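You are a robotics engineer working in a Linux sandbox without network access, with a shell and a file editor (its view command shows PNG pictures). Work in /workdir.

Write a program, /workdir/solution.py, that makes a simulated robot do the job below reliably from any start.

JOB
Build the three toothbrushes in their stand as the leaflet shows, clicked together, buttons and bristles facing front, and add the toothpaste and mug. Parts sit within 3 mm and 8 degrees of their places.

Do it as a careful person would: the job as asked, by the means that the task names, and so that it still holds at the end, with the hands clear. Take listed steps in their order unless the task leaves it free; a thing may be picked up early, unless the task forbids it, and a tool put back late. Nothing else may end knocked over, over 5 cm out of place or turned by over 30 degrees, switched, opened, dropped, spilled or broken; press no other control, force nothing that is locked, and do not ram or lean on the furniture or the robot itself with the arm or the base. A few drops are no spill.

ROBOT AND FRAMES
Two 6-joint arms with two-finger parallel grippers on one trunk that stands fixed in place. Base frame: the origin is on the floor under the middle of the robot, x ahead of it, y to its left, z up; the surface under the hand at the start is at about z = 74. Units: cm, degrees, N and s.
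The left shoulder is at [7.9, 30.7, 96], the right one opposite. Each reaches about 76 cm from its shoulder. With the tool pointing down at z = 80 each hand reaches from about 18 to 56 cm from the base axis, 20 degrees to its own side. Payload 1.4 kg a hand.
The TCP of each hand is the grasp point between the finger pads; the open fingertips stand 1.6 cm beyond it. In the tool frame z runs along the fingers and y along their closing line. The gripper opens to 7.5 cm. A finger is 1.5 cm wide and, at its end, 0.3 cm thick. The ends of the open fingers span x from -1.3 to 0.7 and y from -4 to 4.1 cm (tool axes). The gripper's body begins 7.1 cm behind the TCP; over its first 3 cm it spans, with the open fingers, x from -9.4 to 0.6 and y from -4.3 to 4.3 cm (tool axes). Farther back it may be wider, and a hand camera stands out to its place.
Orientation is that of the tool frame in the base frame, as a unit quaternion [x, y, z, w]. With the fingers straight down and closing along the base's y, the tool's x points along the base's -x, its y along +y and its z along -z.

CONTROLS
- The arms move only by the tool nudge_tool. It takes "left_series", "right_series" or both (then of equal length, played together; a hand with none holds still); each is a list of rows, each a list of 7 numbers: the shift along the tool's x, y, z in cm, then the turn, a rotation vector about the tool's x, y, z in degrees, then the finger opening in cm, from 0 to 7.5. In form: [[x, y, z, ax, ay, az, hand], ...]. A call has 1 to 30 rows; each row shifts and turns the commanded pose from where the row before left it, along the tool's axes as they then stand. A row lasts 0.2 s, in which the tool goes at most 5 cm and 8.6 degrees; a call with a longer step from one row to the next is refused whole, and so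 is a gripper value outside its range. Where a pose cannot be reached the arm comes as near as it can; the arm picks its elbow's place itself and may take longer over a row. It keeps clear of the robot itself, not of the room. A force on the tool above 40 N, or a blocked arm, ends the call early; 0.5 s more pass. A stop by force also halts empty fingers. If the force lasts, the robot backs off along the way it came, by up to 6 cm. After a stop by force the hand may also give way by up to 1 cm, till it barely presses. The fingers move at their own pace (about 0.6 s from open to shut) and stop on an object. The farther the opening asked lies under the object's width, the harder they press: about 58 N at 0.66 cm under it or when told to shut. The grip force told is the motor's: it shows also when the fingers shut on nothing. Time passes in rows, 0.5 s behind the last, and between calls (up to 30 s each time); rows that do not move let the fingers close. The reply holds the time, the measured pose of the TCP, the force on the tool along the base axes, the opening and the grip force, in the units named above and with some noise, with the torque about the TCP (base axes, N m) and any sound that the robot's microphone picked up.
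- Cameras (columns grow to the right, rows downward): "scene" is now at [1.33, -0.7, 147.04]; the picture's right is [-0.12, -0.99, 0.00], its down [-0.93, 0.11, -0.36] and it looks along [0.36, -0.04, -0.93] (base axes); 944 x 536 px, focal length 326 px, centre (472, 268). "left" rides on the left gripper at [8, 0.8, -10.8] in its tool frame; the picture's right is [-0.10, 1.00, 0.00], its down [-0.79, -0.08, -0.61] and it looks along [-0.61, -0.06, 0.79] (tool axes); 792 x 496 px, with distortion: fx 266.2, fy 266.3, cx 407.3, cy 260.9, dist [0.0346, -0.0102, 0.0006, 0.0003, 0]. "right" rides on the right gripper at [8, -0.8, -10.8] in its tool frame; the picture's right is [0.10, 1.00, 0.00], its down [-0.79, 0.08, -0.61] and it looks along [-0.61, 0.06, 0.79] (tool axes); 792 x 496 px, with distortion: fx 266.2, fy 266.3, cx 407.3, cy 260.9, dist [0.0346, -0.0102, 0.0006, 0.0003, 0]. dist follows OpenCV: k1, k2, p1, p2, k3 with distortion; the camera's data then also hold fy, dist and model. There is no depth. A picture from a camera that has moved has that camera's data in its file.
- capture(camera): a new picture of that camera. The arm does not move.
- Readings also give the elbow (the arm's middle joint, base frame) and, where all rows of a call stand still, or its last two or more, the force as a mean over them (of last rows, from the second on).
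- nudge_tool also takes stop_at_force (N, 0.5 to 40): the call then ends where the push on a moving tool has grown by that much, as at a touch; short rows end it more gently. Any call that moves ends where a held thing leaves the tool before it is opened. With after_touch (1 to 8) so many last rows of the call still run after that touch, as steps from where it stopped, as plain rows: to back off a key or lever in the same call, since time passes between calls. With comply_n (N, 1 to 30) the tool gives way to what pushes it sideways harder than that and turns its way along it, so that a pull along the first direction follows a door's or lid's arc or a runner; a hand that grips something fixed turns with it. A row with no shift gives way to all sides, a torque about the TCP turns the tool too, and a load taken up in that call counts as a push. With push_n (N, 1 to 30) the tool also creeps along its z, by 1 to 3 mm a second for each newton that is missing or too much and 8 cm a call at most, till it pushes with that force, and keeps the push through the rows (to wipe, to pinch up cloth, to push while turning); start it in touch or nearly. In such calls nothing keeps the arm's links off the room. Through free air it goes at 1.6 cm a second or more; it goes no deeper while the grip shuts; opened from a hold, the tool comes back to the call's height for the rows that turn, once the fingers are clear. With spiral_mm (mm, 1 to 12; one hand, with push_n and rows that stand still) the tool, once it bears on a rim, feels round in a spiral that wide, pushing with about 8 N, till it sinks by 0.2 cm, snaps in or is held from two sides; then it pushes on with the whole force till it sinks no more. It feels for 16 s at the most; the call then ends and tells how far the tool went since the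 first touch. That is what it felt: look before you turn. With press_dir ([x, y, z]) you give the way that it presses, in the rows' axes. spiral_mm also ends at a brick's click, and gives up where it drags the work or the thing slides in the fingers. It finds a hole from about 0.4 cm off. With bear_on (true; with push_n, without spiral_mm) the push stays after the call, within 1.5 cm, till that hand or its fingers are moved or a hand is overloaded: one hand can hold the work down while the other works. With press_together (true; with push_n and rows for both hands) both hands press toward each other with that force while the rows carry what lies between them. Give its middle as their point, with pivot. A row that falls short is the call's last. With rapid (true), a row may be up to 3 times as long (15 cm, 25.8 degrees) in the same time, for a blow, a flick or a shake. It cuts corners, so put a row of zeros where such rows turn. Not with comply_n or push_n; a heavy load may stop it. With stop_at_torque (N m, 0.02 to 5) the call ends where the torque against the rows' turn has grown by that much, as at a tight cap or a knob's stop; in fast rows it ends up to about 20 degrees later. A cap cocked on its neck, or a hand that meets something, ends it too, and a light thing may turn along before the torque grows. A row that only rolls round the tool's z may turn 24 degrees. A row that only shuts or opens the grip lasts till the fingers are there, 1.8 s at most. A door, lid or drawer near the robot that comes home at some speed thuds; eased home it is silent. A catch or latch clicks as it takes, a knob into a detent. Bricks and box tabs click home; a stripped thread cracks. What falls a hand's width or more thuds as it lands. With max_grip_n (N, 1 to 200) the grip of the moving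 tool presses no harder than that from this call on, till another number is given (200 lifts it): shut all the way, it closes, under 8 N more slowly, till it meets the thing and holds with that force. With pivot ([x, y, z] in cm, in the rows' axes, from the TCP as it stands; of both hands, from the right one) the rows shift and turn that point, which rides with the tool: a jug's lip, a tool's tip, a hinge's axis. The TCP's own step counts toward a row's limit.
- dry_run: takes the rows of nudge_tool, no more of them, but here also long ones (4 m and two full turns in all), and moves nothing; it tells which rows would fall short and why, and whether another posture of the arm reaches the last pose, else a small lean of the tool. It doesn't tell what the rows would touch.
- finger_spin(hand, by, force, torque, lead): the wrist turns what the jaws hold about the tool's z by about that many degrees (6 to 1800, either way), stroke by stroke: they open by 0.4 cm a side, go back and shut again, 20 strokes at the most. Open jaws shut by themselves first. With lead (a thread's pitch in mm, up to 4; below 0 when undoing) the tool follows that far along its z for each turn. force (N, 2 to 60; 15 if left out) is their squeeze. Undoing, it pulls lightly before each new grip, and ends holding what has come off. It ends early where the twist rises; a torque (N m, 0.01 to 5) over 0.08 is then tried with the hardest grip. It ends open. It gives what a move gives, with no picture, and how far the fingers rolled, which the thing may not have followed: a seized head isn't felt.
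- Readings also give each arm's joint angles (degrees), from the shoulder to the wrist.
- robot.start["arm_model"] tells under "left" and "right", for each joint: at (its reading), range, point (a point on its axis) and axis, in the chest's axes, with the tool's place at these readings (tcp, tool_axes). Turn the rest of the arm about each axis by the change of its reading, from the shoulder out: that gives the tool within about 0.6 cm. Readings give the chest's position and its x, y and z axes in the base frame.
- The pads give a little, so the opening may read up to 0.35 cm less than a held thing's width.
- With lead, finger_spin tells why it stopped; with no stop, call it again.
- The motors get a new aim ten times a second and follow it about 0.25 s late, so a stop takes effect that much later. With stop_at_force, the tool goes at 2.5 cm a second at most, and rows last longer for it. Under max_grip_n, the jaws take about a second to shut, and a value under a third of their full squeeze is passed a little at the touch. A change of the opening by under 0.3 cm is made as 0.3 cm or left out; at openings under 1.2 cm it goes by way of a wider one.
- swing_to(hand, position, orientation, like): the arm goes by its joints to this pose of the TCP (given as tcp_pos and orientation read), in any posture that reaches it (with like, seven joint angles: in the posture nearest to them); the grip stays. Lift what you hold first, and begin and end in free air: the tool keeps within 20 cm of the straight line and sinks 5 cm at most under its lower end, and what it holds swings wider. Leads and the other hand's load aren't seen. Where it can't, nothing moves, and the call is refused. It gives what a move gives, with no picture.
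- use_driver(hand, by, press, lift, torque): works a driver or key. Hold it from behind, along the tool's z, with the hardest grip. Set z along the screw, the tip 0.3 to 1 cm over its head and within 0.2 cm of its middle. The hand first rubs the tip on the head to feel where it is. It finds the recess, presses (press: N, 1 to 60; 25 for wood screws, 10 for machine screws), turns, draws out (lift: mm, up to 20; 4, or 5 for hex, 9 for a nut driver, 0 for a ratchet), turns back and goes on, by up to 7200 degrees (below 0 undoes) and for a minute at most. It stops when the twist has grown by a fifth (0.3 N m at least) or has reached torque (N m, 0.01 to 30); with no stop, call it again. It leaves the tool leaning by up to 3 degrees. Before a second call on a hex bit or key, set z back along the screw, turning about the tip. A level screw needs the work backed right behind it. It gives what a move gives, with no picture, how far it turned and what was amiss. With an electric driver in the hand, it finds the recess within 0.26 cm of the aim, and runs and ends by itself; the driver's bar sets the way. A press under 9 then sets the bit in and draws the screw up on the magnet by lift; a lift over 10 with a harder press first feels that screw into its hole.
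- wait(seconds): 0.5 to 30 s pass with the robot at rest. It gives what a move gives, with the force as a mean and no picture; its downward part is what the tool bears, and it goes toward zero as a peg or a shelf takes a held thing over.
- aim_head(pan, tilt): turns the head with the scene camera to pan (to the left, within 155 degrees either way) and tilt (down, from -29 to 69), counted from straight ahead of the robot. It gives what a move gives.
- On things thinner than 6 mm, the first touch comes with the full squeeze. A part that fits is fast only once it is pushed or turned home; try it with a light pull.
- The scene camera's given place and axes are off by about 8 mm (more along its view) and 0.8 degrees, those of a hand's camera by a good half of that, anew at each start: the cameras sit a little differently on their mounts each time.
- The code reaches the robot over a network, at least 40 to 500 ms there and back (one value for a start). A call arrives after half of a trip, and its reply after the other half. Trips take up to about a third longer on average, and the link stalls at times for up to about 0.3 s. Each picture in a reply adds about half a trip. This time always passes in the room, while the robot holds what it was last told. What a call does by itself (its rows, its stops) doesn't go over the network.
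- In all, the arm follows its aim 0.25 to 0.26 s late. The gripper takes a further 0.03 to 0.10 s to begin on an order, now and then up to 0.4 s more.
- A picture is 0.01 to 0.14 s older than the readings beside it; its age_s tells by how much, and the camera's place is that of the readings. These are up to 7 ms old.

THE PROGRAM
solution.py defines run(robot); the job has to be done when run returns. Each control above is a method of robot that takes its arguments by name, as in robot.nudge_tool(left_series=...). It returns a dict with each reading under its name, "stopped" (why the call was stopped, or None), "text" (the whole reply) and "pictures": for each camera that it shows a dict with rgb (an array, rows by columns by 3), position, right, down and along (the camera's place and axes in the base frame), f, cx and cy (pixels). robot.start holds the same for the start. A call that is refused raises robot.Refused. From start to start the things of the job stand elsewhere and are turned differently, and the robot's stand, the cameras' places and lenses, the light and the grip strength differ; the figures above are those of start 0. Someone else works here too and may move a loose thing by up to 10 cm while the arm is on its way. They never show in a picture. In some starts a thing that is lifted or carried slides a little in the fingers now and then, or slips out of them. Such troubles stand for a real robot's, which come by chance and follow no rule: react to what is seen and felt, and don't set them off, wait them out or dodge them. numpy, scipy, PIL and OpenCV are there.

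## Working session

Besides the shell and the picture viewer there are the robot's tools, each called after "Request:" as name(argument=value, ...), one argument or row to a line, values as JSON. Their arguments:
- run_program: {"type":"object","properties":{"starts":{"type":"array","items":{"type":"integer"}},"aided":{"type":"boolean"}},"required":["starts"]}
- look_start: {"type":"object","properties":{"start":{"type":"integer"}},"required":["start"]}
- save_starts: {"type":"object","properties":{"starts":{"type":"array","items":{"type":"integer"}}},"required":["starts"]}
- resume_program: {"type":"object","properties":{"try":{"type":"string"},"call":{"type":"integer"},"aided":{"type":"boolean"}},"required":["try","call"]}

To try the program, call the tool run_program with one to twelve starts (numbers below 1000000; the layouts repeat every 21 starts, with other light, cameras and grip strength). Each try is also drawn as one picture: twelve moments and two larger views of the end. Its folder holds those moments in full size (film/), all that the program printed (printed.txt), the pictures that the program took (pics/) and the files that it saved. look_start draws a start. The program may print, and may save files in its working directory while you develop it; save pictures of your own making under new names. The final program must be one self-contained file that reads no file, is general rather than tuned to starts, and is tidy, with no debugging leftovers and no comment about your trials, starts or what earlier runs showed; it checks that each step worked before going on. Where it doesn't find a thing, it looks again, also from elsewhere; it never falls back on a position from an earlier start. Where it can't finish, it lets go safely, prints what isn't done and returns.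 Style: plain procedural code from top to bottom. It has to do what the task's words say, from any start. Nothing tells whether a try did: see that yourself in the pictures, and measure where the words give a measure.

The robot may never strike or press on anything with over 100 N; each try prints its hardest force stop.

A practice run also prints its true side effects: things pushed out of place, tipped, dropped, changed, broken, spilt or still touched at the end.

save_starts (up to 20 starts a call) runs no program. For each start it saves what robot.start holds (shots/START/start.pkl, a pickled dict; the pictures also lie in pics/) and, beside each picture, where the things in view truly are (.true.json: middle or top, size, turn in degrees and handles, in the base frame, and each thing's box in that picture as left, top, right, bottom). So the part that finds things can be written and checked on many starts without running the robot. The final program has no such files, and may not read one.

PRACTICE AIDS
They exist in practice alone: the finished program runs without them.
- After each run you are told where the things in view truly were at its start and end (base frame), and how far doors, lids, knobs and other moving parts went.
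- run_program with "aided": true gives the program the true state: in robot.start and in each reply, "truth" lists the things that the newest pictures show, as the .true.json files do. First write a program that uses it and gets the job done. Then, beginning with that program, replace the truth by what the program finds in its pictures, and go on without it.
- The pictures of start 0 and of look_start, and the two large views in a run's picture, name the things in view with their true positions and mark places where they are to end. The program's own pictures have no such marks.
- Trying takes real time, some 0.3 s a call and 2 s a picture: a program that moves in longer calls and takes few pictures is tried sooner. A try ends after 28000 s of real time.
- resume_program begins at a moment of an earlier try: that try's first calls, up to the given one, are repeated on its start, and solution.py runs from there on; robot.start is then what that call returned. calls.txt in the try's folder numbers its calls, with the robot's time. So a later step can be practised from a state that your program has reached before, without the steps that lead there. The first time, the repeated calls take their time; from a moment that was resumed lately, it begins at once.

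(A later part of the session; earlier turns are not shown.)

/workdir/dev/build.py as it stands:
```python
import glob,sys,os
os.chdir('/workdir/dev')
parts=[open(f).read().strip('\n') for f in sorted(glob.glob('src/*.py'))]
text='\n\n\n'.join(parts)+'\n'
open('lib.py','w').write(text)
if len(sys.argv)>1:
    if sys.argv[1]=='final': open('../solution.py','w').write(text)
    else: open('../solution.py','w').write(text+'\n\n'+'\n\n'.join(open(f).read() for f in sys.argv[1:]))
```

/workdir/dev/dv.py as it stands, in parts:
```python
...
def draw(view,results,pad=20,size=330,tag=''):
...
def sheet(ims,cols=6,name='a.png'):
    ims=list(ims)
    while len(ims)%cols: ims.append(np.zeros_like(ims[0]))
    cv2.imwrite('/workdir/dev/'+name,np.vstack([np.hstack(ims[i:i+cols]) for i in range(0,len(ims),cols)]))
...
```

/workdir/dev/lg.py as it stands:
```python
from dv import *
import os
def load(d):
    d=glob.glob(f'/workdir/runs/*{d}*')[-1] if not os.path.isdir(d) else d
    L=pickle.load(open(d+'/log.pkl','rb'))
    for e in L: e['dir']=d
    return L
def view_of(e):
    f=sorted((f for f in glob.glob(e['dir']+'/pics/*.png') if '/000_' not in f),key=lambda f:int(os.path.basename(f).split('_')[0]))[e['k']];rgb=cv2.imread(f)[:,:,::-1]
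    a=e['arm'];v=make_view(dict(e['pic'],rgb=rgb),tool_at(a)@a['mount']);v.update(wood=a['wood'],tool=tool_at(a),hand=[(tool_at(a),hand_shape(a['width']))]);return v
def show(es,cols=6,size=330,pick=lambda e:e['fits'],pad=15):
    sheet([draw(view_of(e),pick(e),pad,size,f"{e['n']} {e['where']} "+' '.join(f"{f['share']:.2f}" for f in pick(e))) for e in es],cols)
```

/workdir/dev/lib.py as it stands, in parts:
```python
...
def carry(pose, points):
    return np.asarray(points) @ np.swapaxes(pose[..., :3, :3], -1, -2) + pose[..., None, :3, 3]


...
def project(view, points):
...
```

View /workdir/start0/pics/000_scene.png

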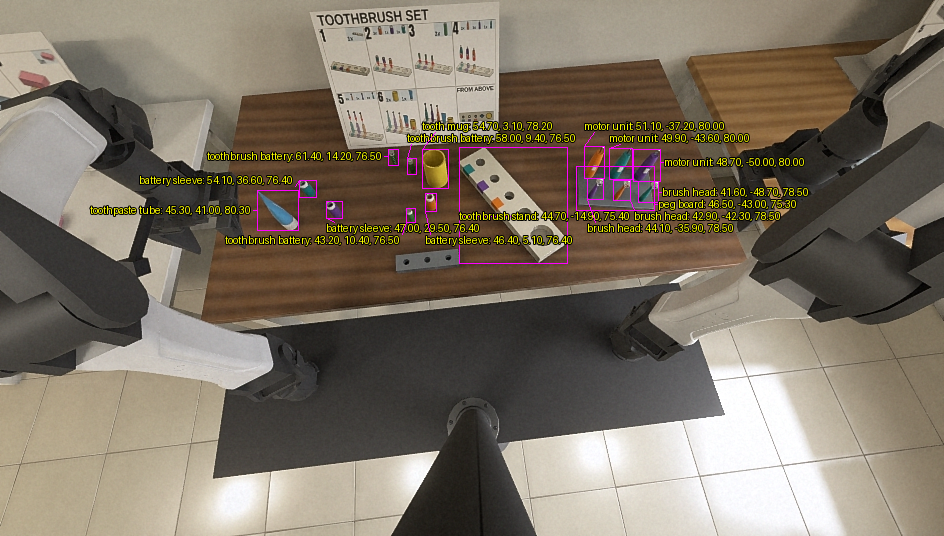

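```bash
cd /workdir/runs/022_start53; sed -n 71,132p notes.txt | cut -c1-200; sed -n 185,194p notes.txt | cut -c1-200; sed -n 210,220p calls.txt | cut -c1-250;  sed -n 362,372p calls.txt | cut -c1-250
```

```text
== motor.t right turn 0 pitch 30 cost 3.9  call 155
  board 0.67 [-0.  0. -0.]
  see 158 True 0.87 [ 0.24 -0.17  0.07 -0.05] |true [-0.13  0.22 -0.04] z74.8 t0 y-1
  see 160 False 0.63 [-0.  0.  0. -0.] |true [-0.13  0.22 -0.04] z74.8 t0 y-1
  TAKE FAILED width 4.25
  END placed False
== motor.t right turn 165 pitch 20 cost 5.7 relay [ 50. -48.] call 163
  board 1.00 [-0.  0. -0.]
  see 166 True 0.92 [-0.06  0.09  0.15  0.11] |true [-0.22  0.13 -0.2 ] z74.8 t0 y-1
  see 168 True 0.79 [ 0.   -0.08 -0.09  0.23] |true [-0.15  0.12 -0.11] z74.8 t0 y-1
  see 170 True 0.83 [0.04 0.01 0.02 0.22] |true [-0.16  0.16 -0.13] z74.8 t0 y-2
  load 173 w 2.31 0.89 0.89 foot [ 0.03  0.02 -0.03] rot [-0.04 -0.21  0.35] |true [-0.14  0.1  -0.17] z76.6 t1 y-2
  load 177 w 2.31 0.99 0.99 foot [-0.01 -0.06  0.04] rot [-0.49  0.15  0.09] |true [-0.38  0.06 -0.27] z75.5 t1 y-1
  SINK 179 short [ 0.19 -0.09  0.52]
  END placed False
== motor.t right turn -120 pitch 20 cost 0.3  call 182
  see 184 True 0.97 [-0.13 -0.04  0.21  0.98] |true [-0.44  0.2  -0.21] z74.0 t0 y-3
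  see 186 True 0.90 [ 0.11 -0.11  0.03  0.51] |true [-0.44  0.03 -0.24] z74.0 t0 y-4
  load 189 w 2.3 1.00 1.00 foot [0.02 0.02 0.  ] rot [0.31 0.   0.24] |true [-0.5   0.02 -0.2 ] z75.8 t1 y-3
  load 193 w 2.3 0.98 0.99 foot [ 0.01 -0.01  0.01] rot [-0.22 -0.04  0.12] |true [ 0.04  0.03 -0.08] z81.7 t0 y-3
  seat 0.94 0.79 stand [-0.09 -0.13 -0.09] base [0.04 0.03] foot [0.02 0.06 2.28]
  load 195 w 2.3 0.92 0.90 foot [-0.02 -0.01 -0.04] rot [-0.06  0.01  0.07] |true [-0.04 -0.09 -0.01] z80.4 t1 y-3
  seat 0.89 0.80 stand [ 0.08 -0.06  0.  ] base [0.02 0.03] foot [0.01 0.14 1.01]
  SINK 197 1.5 aim [-0.02  0.05 -0.29] from [-0.06  0.16  1.18] end [ 0.07 -0.01  0.14] 
  SINK 199 1.5 aim [ 0.15  0.05 -0.29] from [0.08 0.11 1.  ] end [0.1  0.12 0.14] 
  SINK 201 1.5 aim [-0.19  0.05 -0.29] from [-0.28  0.1   1.29] end [-0.2  -0.08 -0.51] 
   # 203 TEXT ['heard: snap'] None
  PRESS True calls 3 foot [-0.08  0.05  4.93]
  END placed True
== motor.o right turn 75 pitch 20 cost 5.4 relay [32.  0.] call 207
  board 0.99 [ 0.13 -0.18 -0.18]
  see 209 True 0.94 [0.06 0.16 0.06 0.24] |true [-0.12 -0.07 -0.03] z74.8 t0 y-1
  see 211 True 0.90 [-0.04 -0.1   0.02  0.25] |true [-0.04 -0.12 -0.05] z74.8 t0 y-1
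  load 214 w 2.29 0.98 0.98 foot [-0.03 -0.05 -0.04] rot [-0.63  0.06  0.32] |true [-0.14 -0.1  -0.04] z76.7 t1 y-2
   # 216 TEXT ['stopped in row 5 (right hand): the held thing left the tool; the commanded pose is now the measured one'] stopped in row 5 (right hand): the held thing left the tool; the commanded pos
  LOAD GONE 217 0.0
  END placed False
  SEARCH ['motor.o']
  RELOCATE 224 motor.o True [ 40.74 -26.98  75.25] tilt 90 |true [-2.94  0.02  0.75] z74.6 t91 y102
== motor.p right turn 0 pitch 30 cost 2.2  call 224
  board 0.98 [ 0. -0. -0.]
  see 226 True 0.92 [ 0.12  0.01  0.07 -0.18] |true [-0.14 -0.   -0.04] z74.8 t0 y-1
  see 228 True 0.83 [ 0.04 -0.03 -0.03 -0.06] |true [-0.11  0.02 -0.  ] z74.8 t0 y-1
  see 230 True 0.84 [ 0.02 -0.03 -0.02  0.02] |true [-0.08  0.04  0.01] z74.8 t0 y-1
  load 233 w 2.2 0.58 0.84 foot [-0.35  0.04 -1.25] rot [ 0.46  3.95 -0.36] |true [-0.07  0.11 -0.36] z75.1 t1 y6
  load 237 w 2.19 0.75 0.74 foot [-0.01  0.01 -0.03] rot [ 0.31  0.01 -0.03] |true [ 0.01 -0.33 -0.33] z81.3 t5 y5
  seat 0.95 0.00 stand [-0.12  0.21  0.02] base [0. 0.] foot [-0.34 -0.19  2.14]
  load 239 w 2.19 0.62 0.82 foot [-0.57 -0.02  1.42] rot [-1.81  5.11 -0.19] |true [ 0.1   0.01 -1.68] z80.1 t5 y5
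  seat 0.96 0.00 stand [-0.05  0.01  0.  ] base [0. 0.] foot [-0.63 -0.04  2.32]
  SINK 241 1.5 aim [-0.01 -0.02 -0.3 ] from [-0.08 -0.3   1.89] end [ 0.8  -0.18  1.59] 
  SINK 243 1.5 aim [ 0.16 -0.01 -0.3 ] from [ 0.44 -0.02  1.41] end [ 0.49 -0.12  0.93] 
  SINK 245 1.5 aim [-0.18 -0.02 -0.3 ] from [0.25 0.01 1.1 ] end [ 0.28 -0.14  0.96] 
  SINK 247 1.5 aim [-0.01  0.12 -0.3 ] from [0.13 0.07 1.14] end [ 0.32 -0.09  0.95] 
  SINK 249 1.5 aim [-0.   -0.16 -0.3 ] from [ 0.13 -0.04  1.16] end [ 0.37 -0.12  0.98] 
  load 251 w 2.14 0.66 0.61 foot [-0.08 -0.03 -0.07] rot [-0.85  0.29 -0.54] |true [ 0.09  0.05 -1.58] z79.9 t4 y1
  seat 0.90 0.00 stand [ 0.03 -0.05 -0.01] base [0. 0.] foot [ 0.02 -0.14  2.01]
  load 253 w 2.14 0.55 0.81 foot [-0.35  0.05 -1.59] rot [2.2  3.72 0.37] |true [-0.02 -0.05 -0.03] z79.6 t3 y1
  seat 0.94 0.87 stand [-0.09  0.06 -0.01] base [0.08 0.02] foot [-0.18 -0.27  0.08]
  SINK 255 1.5 aim [-0.03 -0.07 -0.3 ] from [-0.47  0.08  0.59] end [ 0.02  0.01 -0.6 ] 
   # 257 TEXT ['heard: snap'] None
  PRESS True calls 3 foot [0.17 0.09 4.85]
  END placed True
== tube.b left turn 180 pitch 20 cost 0.2  call 359
  see 361 True 0.85 [-0.01 -0.12  0.   -0.23] |true [ 0.29 -0.1  -0.  ] z74.0 t0 y-1
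  see 363 True 0.92 [-0.02 -0.04 -0.   -1.51] |true [ 0.26 -0.14  0.  ] z74.0 t0 y1
  load 366 w 1.31 0.88 0.89 foot [ 0.04  0.1  -0.04] rot [ 0.63 -0.17  1.11] |true [ 0.35 -0.07  0.12] z75.9 t1 y-0
   # 368 TEXT ['heard: thud', 'stopped in row 19 (left hand): the held thing left the tool; the commanded pose is now the measured one'] stopped in row 19 (left hand): the held thing left the tool; th
  LOAD GONE 369 0.0
   # 372 TEXT ['left hand out of reach, approached as far as the arm can: row 4 (row 4: joint 4 at its end (1 is at the shoulder); short by 0.6 cm and 0.0 degrees)'] None
  END placed False
  SEARCH ['tube.b']
  RELOCATE 376 tube.b True [36.83  6.42 75.6 ] tilt 90 |true [ 0.46  0.28 -0.3 ] z72.5 t95 y-5
210 507.5 s nudge_tool
211 507.6 s capture
212 509.2 s nudge_tool
213 511.0 s nudge_tool
214 511.1 s capture
215 511.3 s capture
216 512.9 s nudge_tool
217 513.0 s capture
218 514.6 s nudge_tool
219 516.6 s nudge_tool
220 519.1 s nudge_tool
362 835.5 s nudge_tool
363 835.6 s capture
364 838.1 s nudge_tool
365 839.9 s nudge_tool
366 840.0 s capture
367 840.2 s capture
368 844.8 s nudge_tool
369 844.9 s capture
370 846.4 s nudge_tool
371 848.4 s nudge_tool
372 849.9 s nudge_tool
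```

View /workdir/runs/022_start53/film/11_857s.png

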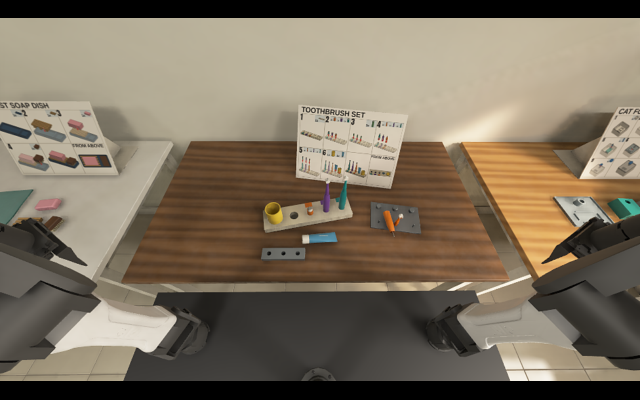

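```bash
cd /workdir/dev; cat > t46.py <<'E'
import glob,re,collections
for d in sorted(glob.glob('/workdir/runs/0[12]*')):
    try: T=open(d+'/notes.txt').read()
    except: continue
    if int(d.split('/')[-1][:3])<17: continue
    out=[]
    for leg in T.split('== ')[1:]:
        h=leg.split('\n')[0].split()
        n=len(re.findall(r'SINK \d+ 1.5',leg))
        if n: out.append(f"{h[0][:2]}{h[5]}:{n}{'' if 'placed True' in leg else 'X'}")
    print(d[-11:],' '.join(out))
E
python3 t46.py; cat > t47.py <<'E'
from lg import *
ims=[]
for d in ('022_start53','022_start55','022_start56'):
    L=load(d)
    for kind in ('battery','motor'):
        es=[e for e in L if e['where']=='line_up' and e['load'][0]==kind]
        for e in es[0:6:2]:
            v=view_of(e);S=e['things'][0][2]
            x=[f for f in e['fits'] if f['by']=='see_seat'][-1]
            p=project(v,carry(x['prior'],[[0,0,4.8]]))[0]
            ims.append(draw(v,[dict(line=dict(pixels=np.array([p-60,p+60])),found=[1,1])],0,250,kind))
sheet(ims,6)
E
python3 build.py; python3 t47.py
```

```text
017_start44 
017_start45 sl30:1 ba20:1 mo37:1 he44:5X he20:3
017_start46 sl30:1 ba20:1 mo20:1 he20:1
017_start47 sl37:1 ba20:1 mo50:1 he20:3
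018_start47 
019_start47 
020_start47 
021_start45 
022_start53 sl30:1 sl20:1 sl30:1 ba20:1 ba44:1 ba54:1 mo20:3 mo30:6 he20:1 he30:1 mu20:1
022_start55 sl30:1 sl30:3 sl20:1 ba30:1 ba20:3 ba10:1 mo37:1 mo30:1 mo20:1 he50:11X he50:11X he44:3 he54:1 mu20:1 tu30:1
022_start56 sl20:1 sl37:1 sl30:1 ba20:1 ba20:3 ba20:1 mo50:1 mo44:1 mo37:1 he54:1 he50:3 he44:1 mu30:1 tu50:1
022_start65 sl50:3 sl50:1 sl50:1 ba50:3 ba50:1 ba50:1 mo50:3 mo62:1 mo50:1 he54:1 he58:1 he62:1 mu37:1 tu50:11X tu54:1
```

View /workdir/dev/a.png

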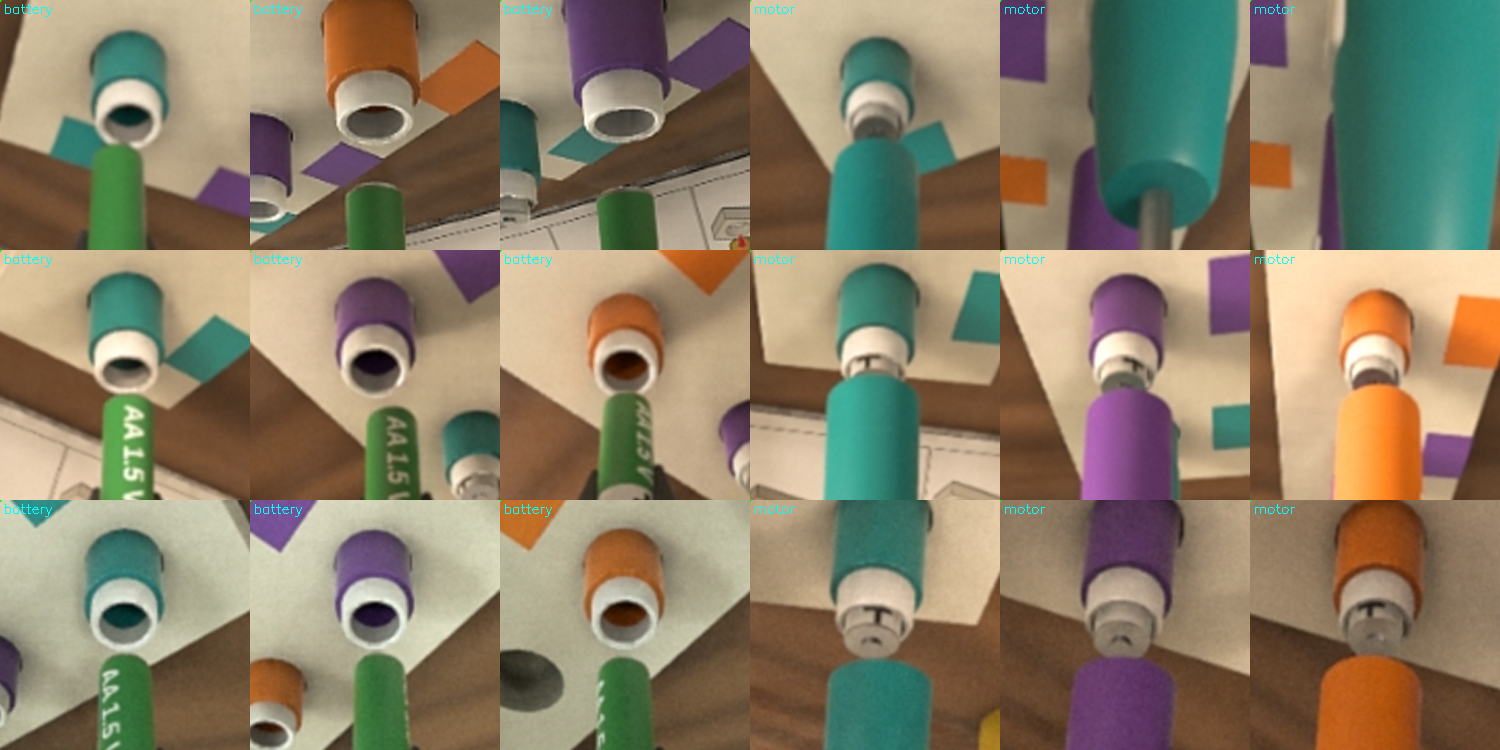

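```bash
cd /workdir/dev; cat > t48.py <<'E'
import glob,re,sys,numpy as np
np.set_printoptions(precision=2,suppress=True,linewidth=200)
rows={}
for d in sorted(glob.glob('/workdir/runs/0*')):
    n=int(d.split('/')[-1][:3])
    if n not in map(int,sys.argv[1:]): continue
    try: T=open(d+'/notes.txt').read()
    except: continue
    for leg in T.split('== ')[1:]:
        h=leg.split('\n')[0].split()
        S=[[np.array(x.split(),float) for x in m] for m in re.findall(r'SINK \d+ 1.5 aim \[(.*?)\] from \[(.*?)\] end \[(.*?)\]',leg)]
        if S: rows.setdefault(h[0][:2],[]).append((d[-2:],h[5],'placed True' in leg,S))
for k,v in rows.items():
    print(k)
    for d,p,ok,S in v: print('  ',d,p,ok,' | '.join(f"{s[2][0]:+.2f} {s[2][1]:+.2f} {s[2][2]:+.2f}" for s in S[:5]))
E
python3 t48.py 17 22; grep -A24 "== tube" /workdir/runs/022_start65/notes.txt | cut -c1-170 | head -30
```

```text
sl
   45 30 True -0.19 +0.01 -0.51
   46 30 True -0.12 -0.05 -0.62
   47 37 True -0.08 -0.11 -0.86
   53 30 True -0.15 -0.11 -0.80
   53 20 True -0.17 -0.04 -0.64
   53 30 True -0.19 -0.04 -0.76
   55 30 True -0.24 +0.09 -0.99
   55 30 True +0.17 +0.11 +0.00 | +0.41 +0.03 -0.04 | -0.21 +0.01 -0.63
   55 20 True -0.16 +0.06 -0.53
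   56 20 True -0.15 +0.01 -0.61
   56 37 True -0.26 +0.03 -0.63
   56 30 True -0.14 -0.00 -0.61
   65 50 True +0.35 +0.00 -0.06 | +0.57 +0.01 -0.11 | -0.30 +0.06 -1.37
   65 50 True -0.29 -0.02 -1.06
   65 50 True -0.04 -0.03 -0.79
ba
   45 20 True -0.38 +0.15 -0.63
   46 20 True -0.31 +0.03 -0.74
   47 20 True -0.41 +0.07 -0.83
   53 20 True -0.32 -0.01 -0.65
   53 44 True -0.47 -0.08 -0.95
   53 54 True -0.23 -0.13 -0.72
   55 30 True -0.43 -0.05 -1.13
   55 20 True +0.17 -0.19 +0.05 | +0.34 -0.20 +0.07 | -0.49 -0.01 -0.98
   55 10 True -0.38 +0.03 -0.91
   56 20 True -0.44 +0.02 -0.69
   56 20 True +0.34 -0.03 +0.04 | +0.51 -0.01 +0.08 | -0.56 +0.04 -0.74
   56 20 True -0.43 +0.05 -0.68
   65 50 True +0.28 -0.04 -0.06 | +0.40 -0.18 -0.05 | -0.56 -0.20 -0.91
   65 50 True -0.47 -0.05 -0.63
   65 50 True -0.41 -0.05 -1.03
mo
   45 37 True -0.08 +0.02 -0.62
   46 20 True -0.11 +0.02 -0.51
   47 50 True -0.07 +0.06 -0.78
   53 20 True +0.07 -0.01 +0.14 | +0.10 +0.12 +0.14 | -0.20 -0.08 -0.51
   53 30 True +0.80 -0.18 +1.59 | +0.49 -0.12 +0.93 | +0.28 -0.14 +0.96 | +0.32 -0.09 +0.95 | +0.37 -0.12 +0.98
   55 37 True -0.17 -0.23 -0.62
   55 30 True -0.13 -0.14 -0.58
   55 20 True -0.05 -0.05 -0.57
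   56 50 True +0.11 -0.20 -0.55
   56 44 True -0.02 -0.02 -0.64
   56 37 True -0.09 -0.11 -0.75
   65 50 True +0.11 -0.12 -0.20 | +0.53 +0.04 +0.29 | -0.33 -0.10 -0.81
   65 62 True -0.21 +0.06 -0.73
   65 50 True -0.17 +0.13 -0.71
he
   45 44 False +0.23 +0.05 +0.18 | +0.37 -0.13 +0.20 | +0.30 -0.20 +0.28 | +0.38 +0.14 +0.18 | +0.29 -0.16 +0.18
   45 20 True +0.20 +0.03 +0.05 | +0.34 +0.04 +0.12 | -0.14 +0.24 -0.54
   46 20 True -0.12 -0.03 -0.51
   47 20 True +0.19 +0.10 +0.20 | +0.35 -0.12 +0.21 | -0.31 +0.06 -0.44
   53 20 True -0.03 +0.01 -0.51
   53 30 True -0.04 +0.07 -0.55
   55 50 False +0.25 -0.05 +0.07 | +0.40 +0.15 +0.18 | -0.06 +0.14 +0.08 | +0.27 +0.06 +0.10 | +0.27 -0.04 +0.14
   55 50 False +0.23 +0.18 +0.12 | +0.53 +0.20 +0.19 | +0.04 +0.18 +0.21 | +0.15 +0.26 +0.15 | +0.04 -0.02 +0.16
   55 44 True +0.11 +0.15 -0.00 | +0.29 +0.05 -0.01 | -0.28 +0.10 -0.68
   55 54 True -0.35 -0.17 -0.55
   56 54 True -0.09 -0.23 -0.48
   56 50 True +0.27 +0.06 +0.06 | +0.62 -0.04 +0.07 | -0.06 -0.12 -0.52
   56 44 True -0.11 +0.09 -0.64
   65 54 True -0.13 -0.04 -0.73
   65 58 True -0.37 -0.16 -0.48
   65 62 True -0.01 -0.19 -0.47
mu
   53 20 True -0.18 +0.06 -0.56
   55 20 True -0.19 -0.11 -0.61
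   56 30 True -0.38 -0.15 -1.06
   65 37 True -0.30 -0.06 -0.80
tu
   55 30 True -0.37 +0.34 -0.79
   56 50 True -0.61 +0.15 -0.81
   65 50 False -0.29 -0.31 -0.46 | +0.23 +0.23 +0.03 | +0.49 +0.08 -0.01 | +0.25 -0.07 +0.04 | +0.45 -0.13 -0.10
   65 54 True +0.09 -0.18 -0.49
== tube.b left turn 180 pitch 20 cost 8.2 relay [50.  6.] call 351
  see 354 True 0.80 [-0.15 -0.24  0.01 -1.73] |true [ 0.45 -0.03 -0.01] z74.0 t0 y2
  see 356 True 0.87 [ 0.02  0.05 -0.07 -0.58] |true [0.45 0.02 0.07] z74.0 t0 y3
  load 359 w 1.24 0.80 0.77 foot [-0.02  0.14 -0.1 ] rot [ 0.57 -0.09 -0.05] |true [ 0.44 -0.02  0.17] z75.8 t1 y2
  load 363 w 1.24 0.71 0.73 foot [ 0.06 -0.   -0.08] rot [ 0.09 -0.39  0.08] |true [0.29 0.1  0.17] z75.8 t1 y2
  SINK 365 short [0.02 0.02 0.11]
  END placed False
== tube.b right turn -90 pitch 50 cost 3.1  call 368
  see 372 True 0.93 [-0.11 -0.13  0.07  0.64] |true [ 0.14  0.06 -0.07] z74.0 t0 y1
  see 374 True 0.96 [ 0.02 -0.15 -0.06 -0.39] |true [ 0.09 -0.03 -0.  ] z74.0 t0 y2
  load 377 w 4.39 0.76 0.63 foot [ 0.06  0.12 -0.06] rot [ 0.48  0.05 -0.28] |true [ 0.02 -0.11  0.03] z75.2 t2 y2
  load 380 w 4.39 0.59 0.59 foot [ 0.23  0.   -0.16] rot [-0.7  -1.02 -0.32] |true [-0.14  0.05  0.09] z78.2 t1 y2
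  seat 1.00 stand [-0.01 -0.03  0.22] base [0. 0.] foot [ 0.18 -0.04  1.21]
  load 382 w 4.39 0.68 0.70 foot [ 0.1  -0.   -0.08] rot [-0.06 -0.42  0.  ] |true [-0.2   0.09  0.12] z77.5 t2 y2
  seat 1.00 stand [ 0.03 -0.08 -0.04] base [0. 0.] foot [ 0.19 -0.24  0.42]
  SINK 384 1.5 aim [-0.02  0.02 -0.28] from [-0.07 -0.    0.81] end [-0.29 -0.31 -0.46] 
  SINK 385 0.5 aim [-0.15 -0.14 -2.08] from [-0.29 -0.31 -0.46] end [ 1.21  0.15 -0.66] 
  load 387 w 4.39 0.35 0.64 foot [-1.16 -0.12  0.54] rot [0.13 6.76 0.24] |true [-0.29 -0.1  -0.3 ] z78.7 t6 y2
  seat 0.97 stand [-0.1   0.16  0.03] base [0. 0.] foot [-0.09  0.17  2.23]
  load 389 w 4.39 0.63 0.61 foot [0.05 0.   0.03] rot [ 0.01 -0.    0.26] |true [-0.43  0.23 -0.41] z77.2 t1 y2
  seat 1.00 stand [ 0.11 -0.07 -0.01] base [0. 0.] foot [ 0.07 -0.04  0.74]
  SINK 391 1.5 aim [-0.06  0.01 -0.3 ] from [0.05 0.01 0.96] end [0.23 0.23 0.03] 
  SINK 393 1.5 aim [ 0.27  0.01 -0.3 ] from [ 0.24 -0.14  0.74] end [ 0.49  0.08 -0.01] 
  SINK 395 1.5 aim [-0.39  0.01 -0.3 ] from [-0.25  0.22  1.43] end [ 0.25 -0.07  0.04] 
  SINK 397 1.5 aim [ 0.09 -0.14 -0.3 ] from [ 0.08 -0.19  0.5 ] end [ 0.45 -0.13 -0.1 ] 
  SINK 399 1.5 aim [-0.21  0.16 -0.3 ] from [-0.36  0.09  0.51] end [ 0.08  0.1  -0.1 ] 
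  load 401 w 4.39 0.43 0.69 foot [-1.42  0.   -0.09] rot [-0.06  8.07  0.1 ] |true [-0.54  0.06 -0.07] z78.4 t9 y2
  seat 0.96 stand [-0.05  0.05 -0.07] base [0. 0.] foot [-0.25 -1.41  1.72]
  load 403 w 4.39 0.66 0.67 foot [-0.01 -0.    0.01] rot [-0.    0.16  0.04] |true [-0.63  0.17 -0.22] z77.4 t1 y3
  seat 0.87 stand [ 0.09 -0.01  0.09] base [0. 0.] foot [0.07 0.01 0.63]
```

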